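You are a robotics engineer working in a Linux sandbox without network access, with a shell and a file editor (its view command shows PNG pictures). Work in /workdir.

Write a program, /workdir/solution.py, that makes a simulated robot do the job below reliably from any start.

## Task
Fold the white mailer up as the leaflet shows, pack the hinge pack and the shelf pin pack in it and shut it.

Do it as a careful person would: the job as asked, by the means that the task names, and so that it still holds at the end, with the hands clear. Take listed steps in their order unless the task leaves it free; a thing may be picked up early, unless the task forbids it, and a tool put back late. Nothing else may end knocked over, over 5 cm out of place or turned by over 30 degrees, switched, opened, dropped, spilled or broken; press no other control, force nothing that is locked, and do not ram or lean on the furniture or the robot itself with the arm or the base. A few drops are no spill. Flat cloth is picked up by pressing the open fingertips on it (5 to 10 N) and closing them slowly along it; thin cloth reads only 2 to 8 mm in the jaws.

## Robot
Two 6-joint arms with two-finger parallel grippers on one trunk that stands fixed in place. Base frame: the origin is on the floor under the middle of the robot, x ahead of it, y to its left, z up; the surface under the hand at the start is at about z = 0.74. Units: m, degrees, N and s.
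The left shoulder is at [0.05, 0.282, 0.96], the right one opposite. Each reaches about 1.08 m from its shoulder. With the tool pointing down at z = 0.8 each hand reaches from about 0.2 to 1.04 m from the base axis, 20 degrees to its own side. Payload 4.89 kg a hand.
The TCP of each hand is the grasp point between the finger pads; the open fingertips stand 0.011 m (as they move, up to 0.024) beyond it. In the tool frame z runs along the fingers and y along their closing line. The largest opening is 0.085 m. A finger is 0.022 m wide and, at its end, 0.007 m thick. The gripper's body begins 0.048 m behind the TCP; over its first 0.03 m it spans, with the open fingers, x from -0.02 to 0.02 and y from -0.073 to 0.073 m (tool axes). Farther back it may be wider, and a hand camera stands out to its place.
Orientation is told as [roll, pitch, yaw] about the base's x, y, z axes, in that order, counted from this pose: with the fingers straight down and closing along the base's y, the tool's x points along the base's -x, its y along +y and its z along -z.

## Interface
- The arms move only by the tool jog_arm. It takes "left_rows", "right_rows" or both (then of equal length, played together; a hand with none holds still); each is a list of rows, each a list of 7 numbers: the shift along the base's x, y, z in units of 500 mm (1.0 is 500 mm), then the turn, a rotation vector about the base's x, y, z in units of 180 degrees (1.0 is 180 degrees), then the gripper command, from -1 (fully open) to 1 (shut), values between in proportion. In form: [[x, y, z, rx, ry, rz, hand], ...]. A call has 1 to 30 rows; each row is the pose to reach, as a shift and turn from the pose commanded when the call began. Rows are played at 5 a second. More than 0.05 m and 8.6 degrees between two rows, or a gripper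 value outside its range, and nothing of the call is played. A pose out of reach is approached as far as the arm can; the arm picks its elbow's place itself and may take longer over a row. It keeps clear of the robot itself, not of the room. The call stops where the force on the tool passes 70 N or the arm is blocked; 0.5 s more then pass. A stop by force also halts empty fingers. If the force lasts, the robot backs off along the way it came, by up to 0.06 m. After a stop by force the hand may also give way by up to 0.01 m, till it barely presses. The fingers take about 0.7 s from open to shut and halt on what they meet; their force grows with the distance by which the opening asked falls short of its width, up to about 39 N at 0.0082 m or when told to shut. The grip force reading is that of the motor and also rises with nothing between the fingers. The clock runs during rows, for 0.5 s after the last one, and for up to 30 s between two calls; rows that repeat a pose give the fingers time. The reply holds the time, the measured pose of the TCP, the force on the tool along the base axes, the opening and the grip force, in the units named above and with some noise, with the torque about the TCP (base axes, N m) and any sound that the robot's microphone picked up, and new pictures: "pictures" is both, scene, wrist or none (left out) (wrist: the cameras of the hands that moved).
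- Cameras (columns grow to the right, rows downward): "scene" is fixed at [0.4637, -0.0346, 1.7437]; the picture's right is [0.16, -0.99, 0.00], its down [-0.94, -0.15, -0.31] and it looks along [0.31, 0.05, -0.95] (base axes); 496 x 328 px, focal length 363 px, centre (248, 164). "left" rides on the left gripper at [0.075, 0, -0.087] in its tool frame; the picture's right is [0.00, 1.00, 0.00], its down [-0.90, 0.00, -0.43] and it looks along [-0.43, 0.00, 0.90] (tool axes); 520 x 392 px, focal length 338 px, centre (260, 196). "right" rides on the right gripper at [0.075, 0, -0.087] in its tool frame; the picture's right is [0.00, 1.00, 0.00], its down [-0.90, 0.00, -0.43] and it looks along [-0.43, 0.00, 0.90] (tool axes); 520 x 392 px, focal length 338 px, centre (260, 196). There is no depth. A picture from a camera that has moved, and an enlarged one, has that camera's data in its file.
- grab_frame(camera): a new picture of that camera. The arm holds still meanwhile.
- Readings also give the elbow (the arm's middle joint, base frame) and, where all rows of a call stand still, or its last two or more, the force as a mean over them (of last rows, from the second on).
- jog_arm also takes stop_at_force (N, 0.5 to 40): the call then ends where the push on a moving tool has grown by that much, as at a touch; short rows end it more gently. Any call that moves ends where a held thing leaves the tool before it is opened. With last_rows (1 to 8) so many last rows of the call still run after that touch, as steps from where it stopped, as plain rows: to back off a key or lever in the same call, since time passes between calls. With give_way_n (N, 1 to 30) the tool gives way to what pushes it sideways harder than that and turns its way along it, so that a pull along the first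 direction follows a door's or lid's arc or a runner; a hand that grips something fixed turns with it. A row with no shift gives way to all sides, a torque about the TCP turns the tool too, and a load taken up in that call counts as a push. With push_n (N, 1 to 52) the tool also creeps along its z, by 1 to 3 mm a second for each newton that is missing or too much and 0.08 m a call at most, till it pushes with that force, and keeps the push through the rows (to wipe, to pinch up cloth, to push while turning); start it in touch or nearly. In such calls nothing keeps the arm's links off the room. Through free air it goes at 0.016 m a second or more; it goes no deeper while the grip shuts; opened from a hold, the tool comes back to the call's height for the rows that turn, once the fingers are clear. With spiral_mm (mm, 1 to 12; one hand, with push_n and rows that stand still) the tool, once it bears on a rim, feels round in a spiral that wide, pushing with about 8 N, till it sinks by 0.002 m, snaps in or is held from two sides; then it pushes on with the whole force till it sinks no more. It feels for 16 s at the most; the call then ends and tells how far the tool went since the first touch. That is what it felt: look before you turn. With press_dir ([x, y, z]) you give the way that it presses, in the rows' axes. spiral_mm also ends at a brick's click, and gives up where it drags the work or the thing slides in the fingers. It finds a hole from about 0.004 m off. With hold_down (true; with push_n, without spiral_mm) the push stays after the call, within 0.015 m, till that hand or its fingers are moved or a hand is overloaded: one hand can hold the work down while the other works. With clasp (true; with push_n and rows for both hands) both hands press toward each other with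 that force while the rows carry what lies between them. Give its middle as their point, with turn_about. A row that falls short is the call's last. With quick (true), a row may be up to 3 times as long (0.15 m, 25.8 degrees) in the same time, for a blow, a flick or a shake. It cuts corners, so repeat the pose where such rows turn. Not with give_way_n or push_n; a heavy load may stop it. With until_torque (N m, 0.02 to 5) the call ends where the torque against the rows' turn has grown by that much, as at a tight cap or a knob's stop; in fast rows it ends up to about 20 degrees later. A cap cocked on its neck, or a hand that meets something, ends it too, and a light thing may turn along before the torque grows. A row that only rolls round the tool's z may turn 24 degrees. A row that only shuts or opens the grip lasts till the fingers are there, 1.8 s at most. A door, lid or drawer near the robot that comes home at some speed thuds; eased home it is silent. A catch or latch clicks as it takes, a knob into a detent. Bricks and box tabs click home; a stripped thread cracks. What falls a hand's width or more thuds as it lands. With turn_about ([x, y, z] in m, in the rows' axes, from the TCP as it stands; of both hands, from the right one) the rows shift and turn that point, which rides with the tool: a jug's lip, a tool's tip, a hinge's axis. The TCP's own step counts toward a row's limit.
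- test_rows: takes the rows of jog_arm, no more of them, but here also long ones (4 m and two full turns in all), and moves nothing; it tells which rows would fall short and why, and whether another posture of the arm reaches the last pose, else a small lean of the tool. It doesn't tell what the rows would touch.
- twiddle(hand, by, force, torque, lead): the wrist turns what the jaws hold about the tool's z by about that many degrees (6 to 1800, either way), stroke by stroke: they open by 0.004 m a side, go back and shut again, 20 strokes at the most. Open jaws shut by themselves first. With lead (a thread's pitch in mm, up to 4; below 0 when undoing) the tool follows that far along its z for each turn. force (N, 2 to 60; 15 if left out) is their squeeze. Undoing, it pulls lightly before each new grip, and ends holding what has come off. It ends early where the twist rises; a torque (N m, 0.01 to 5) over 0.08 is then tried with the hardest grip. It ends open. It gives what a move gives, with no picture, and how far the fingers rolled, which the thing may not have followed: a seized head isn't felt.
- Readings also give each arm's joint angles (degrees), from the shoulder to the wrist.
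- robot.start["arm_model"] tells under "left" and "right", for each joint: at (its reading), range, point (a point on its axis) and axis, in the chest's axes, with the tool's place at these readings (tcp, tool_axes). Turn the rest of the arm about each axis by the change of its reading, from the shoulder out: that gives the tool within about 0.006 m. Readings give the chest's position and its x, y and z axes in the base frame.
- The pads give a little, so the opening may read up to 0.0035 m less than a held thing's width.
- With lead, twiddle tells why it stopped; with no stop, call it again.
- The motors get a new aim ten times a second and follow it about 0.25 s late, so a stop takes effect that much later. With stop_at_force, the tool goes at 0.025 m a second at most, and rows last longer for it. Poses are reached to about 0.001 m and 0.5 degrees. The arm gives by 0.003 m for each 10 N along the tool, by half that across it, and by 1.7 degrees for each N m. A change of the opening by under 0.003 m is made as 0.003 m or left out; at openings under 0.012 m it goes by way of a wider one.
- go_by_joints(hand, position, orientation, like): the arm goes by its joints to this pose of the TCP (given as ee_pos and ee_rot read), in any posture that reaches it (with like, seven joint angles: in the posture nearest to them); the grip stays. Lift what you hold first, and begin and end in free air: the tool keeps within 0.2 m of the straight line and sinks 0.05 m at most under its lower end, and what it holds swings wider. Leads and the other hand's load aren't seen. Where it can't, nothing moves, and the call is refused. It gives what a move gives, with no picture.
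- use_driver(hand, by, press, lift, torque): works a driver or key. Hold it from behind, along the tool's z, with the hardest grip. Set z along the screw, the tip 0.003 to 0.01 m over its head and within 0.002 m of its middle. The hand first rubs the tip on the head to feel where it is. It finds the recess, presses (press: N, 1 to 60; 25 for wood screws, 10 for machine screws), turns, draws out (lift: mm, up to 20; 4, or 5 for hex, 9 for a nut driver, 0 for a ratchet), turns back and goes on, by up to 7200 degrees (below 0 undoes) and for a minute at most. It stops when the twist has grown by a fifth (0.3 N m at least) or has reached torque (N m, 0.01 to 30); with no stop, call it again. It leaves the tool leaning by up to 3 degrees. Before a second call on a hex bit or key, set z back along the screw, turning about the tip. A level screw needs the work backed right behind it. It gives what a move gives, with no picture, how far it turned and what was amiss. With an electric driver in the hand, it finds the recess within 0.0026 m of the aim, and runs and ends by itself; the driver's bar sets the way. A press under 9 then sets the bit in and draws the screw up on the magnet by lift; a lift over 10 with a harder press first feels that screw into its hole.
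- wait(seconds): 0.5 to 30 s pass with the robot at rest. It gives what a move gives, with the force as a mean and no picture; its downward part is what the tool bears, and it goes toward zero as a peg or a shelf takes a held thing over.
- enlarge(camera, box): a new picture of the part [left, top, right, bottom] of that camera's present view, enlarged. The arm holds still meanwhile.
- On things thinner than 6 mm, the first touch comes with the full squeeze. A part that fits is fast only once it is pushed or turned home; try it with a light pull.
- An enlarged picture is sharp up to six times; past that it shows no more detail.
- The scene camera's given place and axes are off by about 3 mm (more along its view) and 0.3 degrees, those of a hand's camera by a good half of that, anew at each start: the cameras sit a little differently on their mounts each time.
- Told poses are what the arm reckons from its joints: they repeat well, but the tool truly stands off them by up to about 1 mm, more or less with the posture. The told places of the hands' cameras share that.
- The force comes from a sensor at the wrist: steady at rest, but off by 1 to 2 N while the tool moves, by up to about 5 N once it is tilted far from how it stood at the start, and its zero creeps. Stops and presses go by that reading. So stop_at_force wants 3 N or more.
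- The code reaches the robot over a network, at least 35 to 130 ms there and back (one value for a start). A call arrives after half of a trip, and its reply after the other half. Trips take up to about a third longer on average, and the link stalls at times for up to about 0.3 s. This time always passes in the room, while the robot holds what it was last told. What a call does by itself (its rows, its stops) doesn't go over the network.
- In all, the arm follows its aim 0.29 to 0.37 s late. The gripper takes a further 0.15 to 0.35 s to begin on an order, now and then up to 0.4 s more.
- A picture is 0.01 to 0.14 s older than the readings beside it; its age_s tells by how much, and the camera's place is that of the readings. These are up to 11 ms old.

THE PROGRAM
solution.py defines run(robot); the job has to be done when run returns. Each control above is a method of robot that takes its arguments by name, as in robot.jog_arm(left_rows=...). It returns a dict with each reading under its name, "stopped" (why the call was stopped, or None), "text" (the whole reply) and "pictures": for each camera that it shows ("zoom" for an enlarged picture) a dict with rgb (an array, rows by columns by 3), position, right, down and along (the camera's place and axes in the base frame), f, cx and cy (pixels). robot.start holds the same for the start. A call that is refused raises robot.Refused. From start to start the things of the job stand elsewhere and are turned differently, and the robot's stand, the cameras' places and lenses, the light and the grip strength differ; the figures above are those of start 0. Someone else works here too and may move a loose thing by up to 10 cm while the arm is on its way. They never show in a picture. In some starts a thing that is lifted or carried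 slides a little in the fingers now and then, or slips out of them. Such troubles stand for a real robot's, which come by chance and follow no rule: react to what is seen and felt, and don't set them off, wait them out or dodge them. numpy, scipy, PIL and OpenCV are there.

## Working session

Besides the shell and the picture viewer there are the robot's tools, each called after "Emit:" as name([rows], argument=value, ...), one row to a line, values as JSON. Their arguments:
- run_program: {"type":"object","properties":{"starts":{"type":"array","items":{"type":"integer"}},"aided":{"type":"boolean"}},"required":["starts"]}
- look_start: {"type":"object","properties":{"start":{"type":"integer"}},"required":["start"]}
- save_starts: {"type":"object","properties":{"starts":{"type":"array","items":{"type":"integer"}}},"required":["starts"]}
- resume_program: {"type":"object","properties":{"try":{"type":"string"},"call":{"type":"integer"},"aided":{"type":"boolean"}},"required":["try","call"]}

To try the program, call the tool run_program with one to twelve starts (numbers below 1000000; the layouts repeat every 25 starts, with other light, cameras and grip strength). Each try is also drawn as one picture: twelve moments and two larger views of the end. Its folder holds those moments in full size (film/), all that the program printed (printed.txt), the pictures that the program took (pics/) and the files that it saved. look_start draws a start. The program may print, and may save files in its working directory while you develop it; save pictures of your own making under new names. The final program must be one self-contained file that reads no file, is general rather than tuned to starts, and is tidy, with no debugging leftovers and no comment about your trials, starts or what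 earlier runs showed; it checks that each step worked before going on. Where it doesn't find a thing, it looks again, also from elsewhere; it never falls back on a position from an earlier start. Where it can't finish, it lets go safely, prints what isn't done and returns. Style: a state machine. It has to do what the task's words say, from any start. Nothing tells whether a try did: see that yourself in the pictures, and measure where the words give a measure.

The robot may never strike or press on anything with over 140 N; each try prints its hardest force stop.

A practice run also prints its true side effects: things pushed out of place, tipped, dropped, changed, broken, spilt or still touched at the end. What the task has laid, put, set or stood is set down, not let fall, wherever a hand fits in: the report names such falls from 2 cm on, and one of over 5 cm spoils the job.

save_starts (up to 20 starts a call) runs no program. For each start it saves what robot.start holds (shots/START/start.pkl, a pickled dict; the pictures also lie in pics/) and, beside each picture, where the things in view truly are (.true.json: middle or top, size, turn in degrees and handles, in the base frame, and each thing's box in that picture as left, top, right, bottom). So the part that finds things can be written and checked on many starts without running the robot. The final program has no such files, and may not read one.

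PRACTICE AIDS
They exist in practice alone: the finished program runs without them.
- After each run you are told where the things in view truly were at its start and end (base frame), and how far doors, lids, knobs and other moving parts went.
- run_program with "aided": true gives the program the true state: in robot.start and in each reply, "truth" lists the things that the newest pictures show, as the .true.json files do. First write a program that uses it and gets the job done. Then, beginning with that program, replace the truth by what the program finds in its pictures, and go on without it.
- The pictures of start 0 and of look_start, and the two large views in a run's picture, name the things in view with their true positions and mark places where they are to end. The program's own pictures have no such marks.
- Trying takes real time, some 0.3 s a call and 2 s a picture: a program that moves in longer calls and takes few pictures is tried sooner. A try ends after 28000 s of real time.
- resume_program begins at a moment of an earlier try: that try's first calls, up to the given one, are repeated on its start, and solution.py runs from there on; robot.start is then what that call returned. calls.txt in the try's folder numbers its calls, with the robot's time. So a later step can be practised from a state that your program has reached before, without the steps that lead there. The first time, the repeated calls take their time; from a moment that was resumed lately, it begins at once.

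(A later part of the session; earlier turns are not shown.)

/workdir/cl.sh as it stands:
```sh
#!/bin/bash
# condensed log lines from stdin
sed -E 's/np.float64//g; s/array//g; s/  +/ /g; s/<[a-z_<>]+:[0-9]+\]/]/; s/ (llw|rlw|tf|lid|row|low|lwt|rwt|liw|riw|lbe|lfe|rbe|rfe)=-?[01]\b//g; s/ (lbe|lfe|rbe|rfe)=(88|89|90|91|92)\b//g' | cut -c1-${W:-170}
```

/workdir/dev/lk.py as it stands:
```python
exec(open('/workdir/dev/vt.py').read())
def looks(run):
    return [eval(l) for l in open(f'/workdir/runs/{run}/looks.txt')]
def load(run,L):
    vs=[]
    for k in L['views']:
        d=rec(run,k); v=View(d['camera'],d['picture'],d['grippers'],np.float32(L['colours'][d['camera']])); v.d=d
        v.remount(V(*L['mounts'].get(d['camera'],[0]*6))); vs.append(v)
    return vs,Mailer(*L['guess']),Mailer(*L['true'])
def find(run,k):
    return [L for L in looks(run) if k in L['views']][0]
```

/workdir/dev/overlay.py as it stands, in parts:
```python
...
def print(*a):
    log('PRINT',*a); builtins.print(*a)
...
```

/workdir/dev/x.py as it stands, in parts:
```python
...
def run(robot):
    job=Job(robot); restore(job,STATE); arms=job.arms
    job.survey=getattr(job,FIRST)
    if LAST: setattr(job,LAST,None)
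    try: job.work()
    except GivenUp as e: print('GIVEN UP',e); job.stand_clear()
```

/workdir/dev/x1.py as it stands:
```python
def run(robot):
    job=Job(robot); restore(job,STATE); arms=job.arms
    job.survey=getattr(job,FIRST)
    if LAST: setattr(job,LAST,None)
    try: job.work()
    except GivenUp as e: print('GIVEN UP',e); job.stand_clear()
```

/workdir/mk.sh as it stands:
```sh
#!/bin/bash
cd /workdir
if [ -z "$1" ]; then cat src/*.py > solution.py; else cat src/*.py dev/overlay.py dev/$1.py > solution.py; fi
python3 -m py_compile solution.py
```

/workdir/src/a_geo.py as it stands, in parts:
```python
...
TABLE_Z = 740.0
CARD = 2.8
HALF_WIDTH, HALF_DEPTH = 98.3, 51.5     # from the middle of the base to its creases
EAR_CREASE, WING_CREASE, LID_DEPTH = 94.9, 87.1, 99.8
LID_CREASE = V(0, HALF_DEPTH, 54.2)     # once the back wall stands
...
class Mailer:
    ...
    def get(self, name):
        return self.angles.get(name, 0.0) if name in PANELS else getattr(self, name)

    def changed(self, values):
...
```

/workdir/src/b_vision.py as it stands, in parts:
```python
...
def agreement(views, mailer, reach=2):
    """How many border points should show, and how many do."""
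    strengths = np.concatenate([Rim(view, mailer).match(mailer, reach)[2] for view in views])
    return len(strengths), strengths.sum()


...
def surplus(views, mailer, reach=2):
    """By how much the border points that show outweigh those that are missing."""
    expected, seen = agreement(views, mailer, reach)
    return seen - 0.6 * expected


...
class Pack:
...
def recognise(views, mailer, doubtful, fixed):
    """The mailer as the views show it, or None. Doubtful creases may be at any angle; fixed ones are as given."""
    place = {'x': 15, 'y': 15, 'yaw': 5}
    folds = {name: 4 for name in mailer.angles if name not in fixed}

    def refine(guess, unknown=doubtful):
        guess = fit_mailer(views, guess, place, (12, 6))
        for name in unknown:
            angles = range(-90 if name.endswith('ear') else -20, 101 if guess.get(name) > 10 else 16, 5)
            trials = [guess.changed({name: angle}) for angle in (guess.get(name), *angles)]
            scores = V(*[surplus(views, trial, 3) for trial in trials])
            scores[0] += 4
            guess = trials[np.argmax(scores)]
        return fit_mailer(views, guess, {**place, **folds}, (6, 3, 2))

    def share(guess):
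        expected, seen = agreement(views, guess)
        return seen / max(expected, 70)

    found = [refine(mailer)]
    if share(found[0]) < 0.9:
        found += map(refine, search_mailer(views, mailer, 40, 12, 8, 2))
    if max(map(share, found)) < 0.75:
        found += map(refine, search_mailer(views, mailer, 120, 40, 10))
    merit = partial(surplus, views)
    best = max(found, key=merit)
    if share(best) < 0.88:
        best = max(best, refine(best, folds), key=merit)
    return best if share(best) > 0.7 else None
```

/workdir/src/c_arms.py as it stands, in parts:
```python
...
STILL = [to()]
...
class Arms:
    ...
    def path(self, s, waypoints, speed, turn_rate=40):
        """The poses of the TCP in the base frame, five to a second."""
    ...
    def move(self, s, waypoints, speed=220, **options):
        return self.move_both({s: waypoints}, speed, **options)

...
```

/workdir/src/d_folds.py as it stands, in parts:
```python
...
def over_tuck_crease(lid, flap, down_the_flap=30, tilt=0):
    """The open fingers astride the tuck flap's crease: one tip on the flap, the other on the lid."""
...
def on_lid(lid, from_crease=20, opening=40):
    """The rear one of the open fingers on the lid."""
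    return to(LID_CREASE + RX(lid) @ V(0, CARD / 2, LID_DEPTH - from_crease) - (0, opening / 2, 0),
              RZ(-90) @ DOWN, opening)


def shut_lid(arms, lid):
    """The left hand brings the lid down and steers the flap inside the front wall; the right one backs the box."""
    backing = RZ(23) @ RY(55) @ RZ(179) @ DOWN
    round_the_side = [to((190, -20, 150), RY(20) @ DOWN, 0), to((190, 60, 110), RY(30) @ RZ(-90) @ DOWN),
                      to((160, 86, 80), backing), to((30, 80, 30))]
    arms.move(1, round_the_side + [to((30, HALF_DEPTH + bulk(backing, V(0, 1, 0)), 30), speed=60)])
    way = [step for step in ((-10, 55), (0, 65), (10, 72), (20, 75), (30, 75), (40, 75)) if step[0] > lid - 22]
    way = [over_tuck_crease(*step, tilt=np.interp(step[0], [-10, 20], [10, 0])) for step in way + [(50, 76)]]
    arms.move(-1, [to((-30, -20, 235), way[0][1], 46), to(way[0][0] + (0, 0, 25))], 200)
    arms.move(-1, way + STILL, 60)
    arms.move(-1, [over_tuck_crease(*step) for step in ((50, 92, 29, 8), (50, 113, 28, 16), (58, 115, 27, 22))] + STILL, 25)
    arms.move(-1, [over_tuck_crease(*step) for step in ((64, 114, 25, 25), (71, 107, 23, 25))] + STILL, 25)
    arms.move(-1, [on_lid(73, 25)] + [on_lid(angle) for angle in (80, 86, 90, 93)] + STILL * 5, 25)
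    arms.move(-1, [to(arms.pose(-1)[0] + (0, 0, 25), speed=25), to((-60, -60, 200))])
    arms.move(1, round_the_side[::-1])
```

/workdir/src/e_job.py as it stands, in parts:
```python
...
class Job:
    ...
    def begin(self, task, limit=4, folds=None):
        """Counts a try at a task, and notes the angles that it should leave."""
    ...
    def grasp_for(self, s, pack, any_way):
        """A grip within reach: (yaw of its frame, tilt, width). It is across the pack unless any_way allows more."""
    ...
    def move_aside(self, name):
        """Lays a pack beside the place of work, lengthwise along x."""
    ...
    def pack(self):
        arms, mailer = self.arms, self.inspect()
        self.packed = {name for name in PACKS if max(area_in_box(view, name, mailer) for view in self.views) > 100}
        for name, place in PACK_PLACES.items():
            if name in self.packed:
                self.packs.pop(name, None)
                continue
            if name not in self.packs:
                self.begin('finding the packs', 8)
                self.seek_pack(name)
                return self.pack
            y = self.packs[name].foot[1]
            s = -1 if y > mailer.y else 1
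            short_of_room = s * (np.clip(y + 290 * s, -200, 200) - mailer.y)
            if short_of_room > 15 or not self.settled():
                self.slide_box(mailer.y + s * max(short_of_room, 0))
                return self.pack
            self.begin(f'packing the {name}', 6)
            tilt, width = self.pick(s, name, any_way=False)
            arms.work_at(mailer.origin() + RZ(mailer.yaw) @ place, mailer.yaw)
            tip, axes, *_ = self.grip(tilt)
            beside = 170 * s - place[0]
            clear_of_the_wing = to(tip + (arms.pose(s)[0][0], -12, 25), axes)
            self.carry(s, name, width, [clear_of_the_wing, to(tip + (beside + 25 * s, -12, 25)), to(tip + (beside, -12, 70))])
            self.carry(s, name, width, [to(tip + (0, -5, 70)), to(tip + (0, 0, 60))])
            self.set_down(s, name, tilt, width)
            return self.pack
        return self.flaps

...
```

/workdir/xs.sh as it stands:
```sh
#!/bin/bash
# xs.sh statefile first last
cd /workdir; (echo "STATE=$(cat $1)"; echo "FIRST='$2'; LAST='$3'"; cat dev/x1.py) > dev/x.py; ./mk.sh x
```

```bash
cd /workdir && python3 - <<'E'
p='src/b_vision.py'; t=open(p).read()
t=t.replace("""    found = [refine(mailer)]
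    if share(found[0]) < 0.9:
""","""    found = [refine(mailer)]
    if doubtful:
        found.append(refine(mailer.changed({name: SPRINGS_BACK_TO * mailer.get(name) for name in doubtful})))
    if max(map(share, found)) < 0.9:
""")
open(p,'w').write(t)
p='src/a_geo.py'; t=open(p).read()
t=t.replace("CARD = 2.8\n","CARD = 2.8\nSPRINGS_BACK_TO = 0.6                   # the part of a fold that stays\n")
open(p,'w').write(t)
p='src/d_folds.py'; t=open(p).read()
old=t[t.index("    arms.move(-1, [over_tuck_crease(*step) for step in ((50, 92"):t.index("    arms.move(-1, [on_lid(73, 25)]")]
new="""    # The flap is bent well inward, so that its end passes clear behind the front wall.
    way = (50, 92, 29, 8), (50, 113, 28, 16), (54, 124, 27, 22), (60, 126, 26, 27), (67, 123, 25, 28), (73, 110, 23, 26)
    for step in way:
        arms.move(-1, [over_tuck_crease(*step)] + STILL, 25)
"""
t=t.replace(old,new).replace("[on_lid(73, 25)]","[on_lid(75, 25)]")
open(p,'w').write(t)
E
cat > dev/t4.py <<'E'
exec(open('/workdir/dev/lk.py').read())
import sys,os
from multiprocessing import Pool
key=sys.argv[1]
def one(a):
    run,L=a; vs,g,t=load(run,L); t0=time.process_time()
    m=recognise(vs,g,L['doubtful'],set(L['fixed']))
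    if m is None: return f"{run} {L['views']} None"
    e,n=agreement(vs,m)
    return f"{run} {L['views']} {n/e:.2f} {surplus(vs,m):.0f} {time.process_time()-t0:.1f}s "+' '.join(f"{k}={m.get(k):.0f}/{t.get(k):.0f}" for k in t.angles if k in L['doubtful'] or abs(m.get(k)-t.get(k))>7)
jobs=[(os.path.basename(r),L) for p in sys.argv[2:] for r in sorted(glob.glob('/workdir/runs/'+p+'_*')) if os.path.exists(r+'/looks.txt') for L in looks(os.path.basename(r)) if key in L['doubtful']]
with Pool(2) as p:
    for r in p.imap(one,jobs): print(r)
E
python3 dev/t4.py lid 062 059; ./xs.sh runs/062_start5/state241.txt shut ''
```

```text
062_start0 [58, 59] 0.91 170 2.1s lid=91/91 tuck flap=85/89
062_start1 [44, 45] 0.92 177 2.1s lid=92/91 tuck flap=85/88
062_start2 [50, 51] 0.94 186 2.1s lid=92/91 tuck flap=84/88
062_start3 [48, 49] 0.91 171 2.1s lid=92/91 tuck flap=86/88
062_start5 [48, 49] 0.85 96 5.7s lid=50/48 tuck flap=51/55
062_start6 [45, 46] 0.91 172 2.0s lid=91/91 tuck flap=86/88
059_start12 [53, 54] 0.89 148 3.9s lid=100/91 tuck flap=84/88
059_start14 [52, 53] 0.90 166 2.0s lid=91/91 tuck flap=86/88
059_start24 [48, 49] 0.85 138 5.7s lid=93/91 left front ear=90/-78 tuck flap=84/88
059_start9 [52, 53] 0.93 179 2.1s lid=92/91 tuck flap=85/88
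```

Emit:
resume_program(try="062_start5", call=241, aided=true)

```text
start 5: the program ran to its end; ended at 551 s after 20 calls; force stops 0; side effects: none; picture: runs/063_start5/film.png
truly, at the start (base frame, m): white mailer middle [0.695, -0.064, 0.741], turned -121.0 degrees; hinge pack middle [0.735, 0.212, 0.749], turned -102.0 degrees; white mailer inside top [0.699, -0.066, 0.743], turned -121.0 degrees; shelf pin pack middle [0.933, -0.343, 0.749], turned 149.0 degrees; white mailer right lid wing middle [0.774, -0.235, 0.741], turned to 0.0 degrees (shut 90.0, open 0.0); white mailer right back ear middle [0.701, -0.204, 0.741], turned to 0.0 degrees (shut 90.0, open 0.0); white mailer right inner wall middle [0.601, -0.221, 0.741], turned to 0.0 degrees (shut 90.0, open 0.0); white mailer right wall top middle [0.615, -0.197, 0.741], turned to 0.0 degrees (shut 90.0, open 0.0); white mailer left front ear middle [0.69, 0.076, 0.741], turned to -0.0 degrees (shut 90.0, open 0.0); white mailer right outer wall middle [0.631, -0.171, 0.741], turned to -0.0 degrees (shut 90.0, open 0.0); white mailer front wall middle [0.629, -0.024, 0.741], turned to 0.0 degrees (shut 90.0, open 0.0); white mailer lid middle [0.828, -0.144, 0.741], turned to -0.0 degrees (shut 90.0, open 0.0); white mailer right front ear middle [0.569, -0.125, 0.741], turned to -0.0 degrees (shut 90.0, open 0.0); white mailer left outer wall middle [0.76, 0.043, 0.741], turned to -0.0 degrees (shut 90.0, open 0.0); white mailer back wall middle [0.762, -0.104, 0.741], turned to -0.0 degrees (shut 90.0, open 0.0); white mailer tuck flap middle [0.89, -0.181, 0.741], turned to -0.0 degrees (shut 90.0, open 0.0)
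truly, at the end (base frame, m): white mailer middle [0.645, -0.004, 0.741], turned -92.0 degrees; white mailer right wall top middle [0.642, -0.099, 0.794], turned to 92.1 degrees (shut 90.0, open 0.0); white mailer lid middle [0.645, -0.004, 0.792], turned to 91.2 degrees (shut 90.0, open 0.0); white mailer right lid wing middle [0.643, -0.089, 0.773], turned to 94.9 degrees (shut 90.0, open 0.0); white mailer right inner wall middle [0.642, -0.095, 0.769], turned to 87.1 degrees (shut 90.0, open 0.0); white mailer right outer wall middle [0.642, -0.102, 0.768], turned to 89.5 degrees (shut 90.0, open 0.0); white mailer left wall top middle [0.648, 0.091, 0.794], turned to 92.2 degrees (shut 90.0, open 0.0); white mailer front wall middle [0.593, -0.002, 0.768], turned to 89.0 degrees (shut 90.0, open 0.0); white mailer tuck flap middle [0.596, -0.002, 0.767], turned to 88.3 degrees (shut 90.0, open 0.0); white mailer left front ear middle [0.618, 0.092, 0.767], turned to 89.4 degrees (shut 90.0, open 0.0); white mailer back wall middle [0.696, -0.005, 0.768], turned to 91.4 degrees (shut 90.0, open 0.0); white mailer left lid wing middle [0.648, 0.081, 0.773], turned to 96.2 degrees (shut 90.0, open 0.0); white mailer left inner wall middle [0.648, 0.088, 0.769], turned to 87.0 degrees (shut 90.0, open 0.0); white mailer left outer wall middle [0.648, 0.095, 0.768], turned to 89.5 degrees (shut 90.0, open 0.0)
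truly, parts that move: white mailer right lid wing turns from 90 (shut) to 0 (open) degrees: 0 at the start, 0 to 162.4 on the way, 94.9 at the end; white mailer right back ear turns from 90 (shut) to 0 (open) degrees: 0 at the start, -6.8 to 161.8 on the way, 89.4 at the end; white mailer right inner wall turns from 90 (shut) to 0 (open) degrees: 0 at the start, 0 to 109.6 on the way, 87.1 at the end; white mailer right wall top turns from 90 (shut) to 0 (open) degrees: 0 at the start, 0 to 98.6 on the way, 92.1 at the end; white mailer left front ear turns from 90 (shut) to 0 (open) degrees: -0 at the start, -28.1 to 165.5 on the way, 89.4 at the end; white mailer right outer wall turns from 90 (shut) to 0 (open) degrees: -0 at the start, -0 to 90.5 on the way, 89.5 at the end; white mailer front wall turns from 90 (shut) to 0 (open) degrees: 0 at the start, -2.3 to 147 on the way, 89 at the end; white mailer lid turns from 90 (shut) to 0 (open) degrees: -0 at the start, -29.7 to 91.2 on the way, 91.2 at the end
```

```bash
cd /workdir && sed -E 's/ (bw|llw|rlw|lwt|rwt|riw|liw|row|low)=[0-9]+//g' runs/063_start5/log.txt | W=130 ./cl.sh | tail -17; ./xs.sh runs/062_start5/state241.txt shut ''; python3 - <<'E'
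import re
t=open('/workdir/runs/062_start5/state241.txt').read(); d=eval(t); m=d['mailer']; m[4]['lid']=91; m[4]['tuck flap']=88
open('/tmp/st.txt','w').write(repr(d))
E
./xs.sh /tmp/st.txt shut ''; sed -i "s/    job.survey=getattr(job,FIRST)/    job.survey=getattr(job,FIRST); job.doubtful=['lid','tuck flap']/" dev/x.py; ./mk.sh x
```

```text
BEGIN shutting the lid call 3
[4 514s shut_lid:977] r:163.2,83.7,83.5 F -0.1,3.1,-0.2 w0.0 g24 | fw=90 lid=-2 tf=61 @0,1,1 y-92
[5 517s shut_lid:977] r:29.7,63.7,30.6 F -0.7,4.0,-0.4 w0.0 g24 | fw=90 lid=-2 tf=61 @0,1,1 y-92
[6 520s shut_lid:980] l:0.1,62.3,210.1 F -1.3,-0.3,0.2 w46.2 g0 | fw=90 lid=-2 tf=61 @0,-0,1 y-92
[7 524s shut_lid:981] l:0.1,-27.3,103.7 F -1.5,-0.1,3.8 w47.4 g1 | fw=90 lid=47 tf=75 @0,1,1 y-92
[8 526s shut_lid:985] l:0.1,-24.5,99.2 F -2.4,-0.7,3.0 w40.0 g1 | fw=90 lid=49 tf=90 @0,1,1 y-92 STOP stopped in row 3 (left hand)
[9 527s shut_lid:985] l:0.2,-24.2,99.3 F -0.7,-0.8,3.3 w40.0 g1 | fw=90 lid=49 tf=90 @0,1,1 y-92
[10 528s shut_lid:985] l:-0.3,-19.3,97.6 F -1.8,-2.8,2.7 w34.0 g2 | fw=90 lid=48 tf=108 @0,1,1 y-92
[11 529s shut_lid:985] l:-0.3,-19.1,92.8 F -2.1,-3.2,3.6 w30.3 g3 | fw=90 lid=51 tf=118 @0,2,1 y-92
[12 531s shut_lid:985] l:-0.1,-22.6,85.5 F -2.1,-2.4,2.2 w28.9 g2 | fw=90 lid=57 tf=120 @0,1,1 y-92
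[13 533s shut_lid:985] l:-0.0,-25.2,77.8 F -2.8,-4.9,5.0 w29.6 g5 | fw=90 lid=64 tf=118 @0,2,1 y-92
[14 534s shut_lid:985] l:-0.1,-29.1,69.4 F -1.8,-3.2,3.3 w35.5 g3 | fw=90 lid=69 tf=105 @0,2,1 y-92
[15 538s shut_lid:986] l:-0.0,-48.2,52.3 F -0.8,0.5,4.1 w40.7 g1 | fw=89 lid=91 tf=88 @0,-7,1 y-92
[16 541s shut_lid:987] l:-59.7,-59.9,199.9 F -0.3,-0.0,0.0 w40.3 g0 | fw=89 lid=91 tf=88 @0,-7,1 y-92
[17 547s shut_lid:988] r:190.1,-19.3,150.3 F -0.6,1.4,-0.8 w0.0 g25 | fw=89 lid=91 @0,-7,1 y-92
[18 551s raise_hands:1035] l:-94.3,-136.2,287.8 F -1.0,-0.0,-0.5 w0.0 g24 r:90.7,-33.2,286.1 F 0.1,0.5,-0.2 w0.0 g24 | fw=89 lid=9
LOOK [3, 4] 0.89/538 err [-0.7 2.2 0.2] guess [7.4 0.3 0.6] lid=92/91 tf=85/88 
```

Emit:
resume_program(try="062_start5", call=250, aided=true)

```text
start 5: the program ran to its end; ended at 592 s after 19 calls; force stops 0; side effects: none; picture: runs/064_start5/film.png
truly, at the start (base frame, m): white mailer middle [0.695, -0.064, 0.741], turned -121.0 degrees; hinge pack middle [0.735, 0.212, 0.749], turned -102.0 degrees; white mailer inside top [0.699, -0.066, 0.743], turned -121.0 degrees; shelf pin pack middle [0.933, -0.343, 0.749], turned 149.0 degrees; white mailer right lid wing middle [0.774, -0.235, 0.741], turned to 0.0 degrees (shut 90.0, open 0.0); white mailer right back ear middle [0.701, -0.204, 0.741], turned to 0.0 degrees (shut 90.0, open 0.0); white mailer right inner wall middle [0.601, -0.221, 0.741], turned to 0.0 degrees (shut 90.0, open 0.0); white mailer right wall top middle [0.615, -0.197, 0.741], turned to 0.0 degrees (shut 90.0, open 0.0); white mailer left front ear middle [0.69, 0.076, 0.741], turned to -0.0 degrees (shut 90.0, open 0.0); white mailer right outer wall middle [0.631, -0.171,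 0.741], turned to -0.0 degrees (shut 90.0, open 0.0); white mailer front wall middle [0.629, -0.024, 0.741], turned to 0.0 degrees (shut 90.0, open 0.0); white mailer lid middle [0.828, -0.144, 0.741], turned to -0.0 degrees (shut 90.0, open 0.0); white mailer right front ear middle [0.569, -0.125, 0.741], turned to -0.0 degrees (shut 90.0, open 0.0); white mailer left outer wall middle [0.76, 0.043, 0.741], turned to -0.0 degrees (shut 90.0, open 0.0); white mailer back wall middle [0.762, -0.104, 0.741], turned to -0.0 degrees (shut 90.0, open 0.0); white mailer tuck flap middle [0.89, -0.181, 0.741], turned to -0.0 degrees (shut 90.0, open 0.0)
truly, at the end (base frame, m): white mailer middle [0.632, -0.002, 0.741], turned -94.0 degrees; white mailer right wall top middle [0.626, -0.097, 0.794], turned to 92.1 degrees (shut 90.0, open 0.0); white mailer lid middle [0.633, -0.002, 0.792], turned to 91.5 degrees (shut 90.0, open 0.0); white mailer right lid wing middle [0.628, -0.087, 0.773], turned to 94.8 degrees (shut 90.0, open 0.0); white mailer right inner wall middle [0.626, -0.093, 0.769], turned to 87.1 degrees (shut 90.0, open 0.0); white mailer right outer wall middle [0.626, -0.1, 0.768], turned to 89.5 degrees (shut 90.0, open 0.0); white mailer left wall top middle [0.638, 0.093, 0.794], turned to 92.2 degrees (shut 90.0, open 0.0); white mailer front wall middle [0.581, 0.001, 0.768], turned to 89.4 degrees (shut 90.0, open 0.0); white mailer tuck flap middle [0.584, 0.001, 0.767], turned to 88.0 degrees (shut 90.0, open 0.0); white mailer left front ear middle [0.609, 0.095, 0.767], turned to 89.4 degrees (shut 90.0, open 0.0); white mailer back wall middle [0.683, -0.005, 0.768], turned to 91.1 degrees (shut 90.0, open 0.0); white mailer left lid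 wing middle [0.639, 0.083, 0.773], turned to 96.1 degrees (shut 90.0, open 0.0); white mailer left inner wall middle [0.638, 0.089, 0.769], turned to 87.0 degrees (shut 90.0, open 0.0); white mailer left outer wall middle [0.639, 0.096, 0.768], turned to 89.5 degrees (shut 90.0, open 0.0)
truly, parts that move: white mailer right lid wing turns from 90 (shut) to 0 (open) degrees: 0 at the start, 0 to 94.9 on the way, 94.8 at the end; white mailer right back ear turns from 90 (shut) to 0 (open) degrees: 0 at the start, 0 to 0 on the way, 0 at the end; white mailer right inner wall turns from 90 (shut) to 0 (open) degrees: 0 at the start, 0 to 87.1 on the way, 87.1 at the end; white mailer right wall top turns from 90 (shut) to 0 (open) degrees: 0 at the start, 0 to 92.1 on the way, 92.1 at the end; white mailer left front ear turns from 90 (shut) to 0 (open) degrees: -0 at the start, -0 to 89.4 on the way, 89.4 at the end; white mailer right outer wall turns from 90 (shut) to 0 (open) degrees: -0 at the start, -0 to 89.5 on the way, 89.5 at the end; white mailer front wall turns from 90 (shut) to 0 (open) degrees: 0 at the start, 0 to 91.1 on the way, 89.4 at the end; white mailer lid turns from 90 (shut) to 0 (open) degrees: -0 at the start, -2 to 91.5 on the way, 91.5 at the end
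```

```bash
cd /workdir && python3 - <<'E'
p='src/d_folds.py'; t=open(p).read()
old=t[t.index("    way = (50, 92, 29, 8)"):t.index("    arms.move(-1, [on_lid(75, 25)]")]
new="""    for way in (((50, 92, 29, 8), (50, 113, 28, 16), (54, 124, 27, 22)),
                ((60, 126, 26, 27), (67, 123, 25, 28), (73, 110, 23, 26))):
        arms.move(-1, [over_tuck_crease(*step) for step in way] + STILL, 25)
"""
t=t.replace(old,new); open(p,'w').write(t)
E
./mk.sh vis; grep -E "^(PACK|BEGIN (pack|find|mov)|PRINT)" runs/062_start0/log.txt | W=150 ./cl.sh; grep -B3 -A3 "PRINT In" runs/062_start0/log.txt | W=140 ./cl.sh | head -20
```

```text
BEGIN finding the mailer and the table call 0
PACK hinge 2 none ([0.84, 0.315, 0.749], 48.0, 0)
PACK hinge 3 none ([0.84, 0.315, 0.749], 48.0, 0)
PACK shelf 2 none ([0.735, -0.278, 0.749], -173.0, 0)
PACK shelf 3 (([ 0.7, -1.5]), -0.7, 18.0) ([0.735, -0.278, 0.749], -173.0, 0)
BEGIN finding the packs call 5
PACK hinge 5 none ([0.84, 0.315, 0.749], 48.0, 0)
PACK hinge 6 (([-1.6, -8.1]), -0.3, 18.0) ([0.84, 0.315, 0.749], 48.0, 0)
BEGIN moving the shelf pin pack aside call 9
PACK shelf 7 (([ 0.9, -1.3]), -0.1, 18.0) ([0.735, -0.278, 0.749], -173.0, 0)
PACK shelf 8 (([ 0.1, -1.5]), 0.2, 18.0) ([0.735, -0.278, 0.749], -173.0, 0)
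PACK shelf 9 (([-0.1, -1.7]), -0.4, 18.0) ([0.71, -0.385, 0.749], 180.0, 0)
BEGIN moving the hinge pack aside call 24
PACK hinge 10 (([-0.9, -2.6]), -0.5, 18.0) ([0.84, 0.315, 0.749], 48.0, 0)
PACK hinge 11 (([-1.1, -2.5]), -0.3, 18.0) ([0.84, 0.315, 0.749], 48.0, 0)
PACK hinge 12 (([-2.2, -1.6]), -0.3, 18.0) ([0.712, 0.384, 0.749], 0.0, 0)
BEGIN packing the hinge pack call 174
PACK hinge 37 (([-1. , -1.5]), -0.1, 18.0) ([0.712, 0.384, 0.749], 0.0, 0)
PACK hinge 38 (([-1.3, -1.3]), -0.2, 18.0) ([0.712, 0.384, 0.749], 0.0, 0)
BEGIN packing the shelf pin pack call 193
PACK shelf 41 (([-0.4, -0.2]), -0.2, 18.0) ([0.71, -0.385, 0.749], 180.0, 0)
PACK shelf 42 (([2.1, 2.1]), -1.1, 18.0) ([0.675, -0.413, 0.749], -172.0, 0)
PRINT In "pack", the shelf pin pack is no longer where it was.
BEGIN packing the shelf pin pack call 203
PACK shelf 45 (([-1. , 0.1]), -0.5, 18.0) ([0.643, -0.44, 0.749], -167.0, 0)
PRINT In "pack", the shelf pin pack is no longer where it was.
BEGIN packing the shelf pin pack call 211
PACK shelf 48 (([-0. , 0.5]), -0.5, 18.0) ([0.643, -0.44, 0.749], -167.0, 0)
PACK shelf 49 (([-0.5, 0.3]), -0.5, 18.0) ([0.643, -0.44, 0.749], -167.0, 0)
PRINT The mailer is folded, packed and shut.
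PACK shelf 41 (([-0.4, -0.2]), -0.2, 18.0) ([0.71, -0.385, 0.749], 180.0, 0)
[198 369s pick:1172] r:0.4,-10.9,54.9 F -0.7,-1.0,0.1 w85.1 g0 | fw=89 lwt=94 riw=86 row=90 rwt=93 @-386,-2,1 y-89
PACK shelf 42 (([2.1, 2.1]), -1.1, 18.0) ([0.675, -0.413, 0.749], -172.0, 0)
PRINT In "pack", the shelf pin pack is no longer where it was.
[200 372s let_go:1496] r:0.2,-29.0,123.1 F 0.0,-1.0,-0.2 w85.1 g0 | fw=89 lwt=94 riw=86 row=90 rwt=93 @-386,-2,1 y-89
[201 374s raise_hands:1030] l:-94.1,-136.6,288.5 F -1.3,-0.3,-1.2 w0.0 g32 r:90.7,-33.6,285.6 F 0.5,-1.7,0.7 w0.0 g31 | fw=89 lwt=94 riw=86 
LOOK [43, 44] 0.91/543 err [-0.9 -0.6 -0.1] guess [-1.2 -0.4 -0.1] rwt=90/93 riw=90/86 lwt=90/94 
--
[205 378s pick:1170] r:0.0,-57.9,248.2 F -0.3,-1.0,0.3 w85.1 g0 | bw=89 fw=89 liw=85 low=90 lwt=94 rwt=93 @-405,81,1 y-89
[206 380s pick:1172] r:0.1,-31.7,133.4 F -0.9,-1.1,0.5 w85.1 g0 | fw=89 liw=85 low=90 lwt=94 rwt=93 @-405,81,1 y-89
PACK shelf 45 (([-1. , 0.1]), -0.5, 18.0) ([0.643, -0.44, 0.749], -167.0, 0)
PRINT In "pack", the shelf pin pack is no longer where it was.
[208 382s let_go:1496] r:0.2,-50.6,201.0 F -0.6,-0.8,-0.2 w85.1 g0 | bw=89 fw=89 liw=85 low=90 lwt=94 rwt=93 @-405,81,1 y-89
[209 386s raise_hands:1030] l:-94.4,-136.7,287.8 F -1.2,0.0,-0.9 w0.0 g32 r:91.1,-33.6,285.6 F -0.2,-1.6,0.5 w0.0 g32 | fw=89 lwt=94 riw=86 
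LOOK [46, 47] 0.90/541 err [-1.1 -0.7 -0. ] guess [-0.9 -0.6 -0.1] rwt=90/93 riw=90/86 lwt=90/94 
```

```bash
cd /workdir && python3 - <<'E'
p='src/e_job.py'; t=open(p).read()
t=t.replace("""            self.begin(f'packing the {name}', 6)
            tilt""","""            self.begin(f'packing the {name}', 6)
            if not self.grasp_for(s, self.packs[name], any_way=False):
                self.move_aside(name)
                return self.pack
            tilt""")
open(p,'w').write(t)
E
./mk.sh vis
```

```text
(no output)
```

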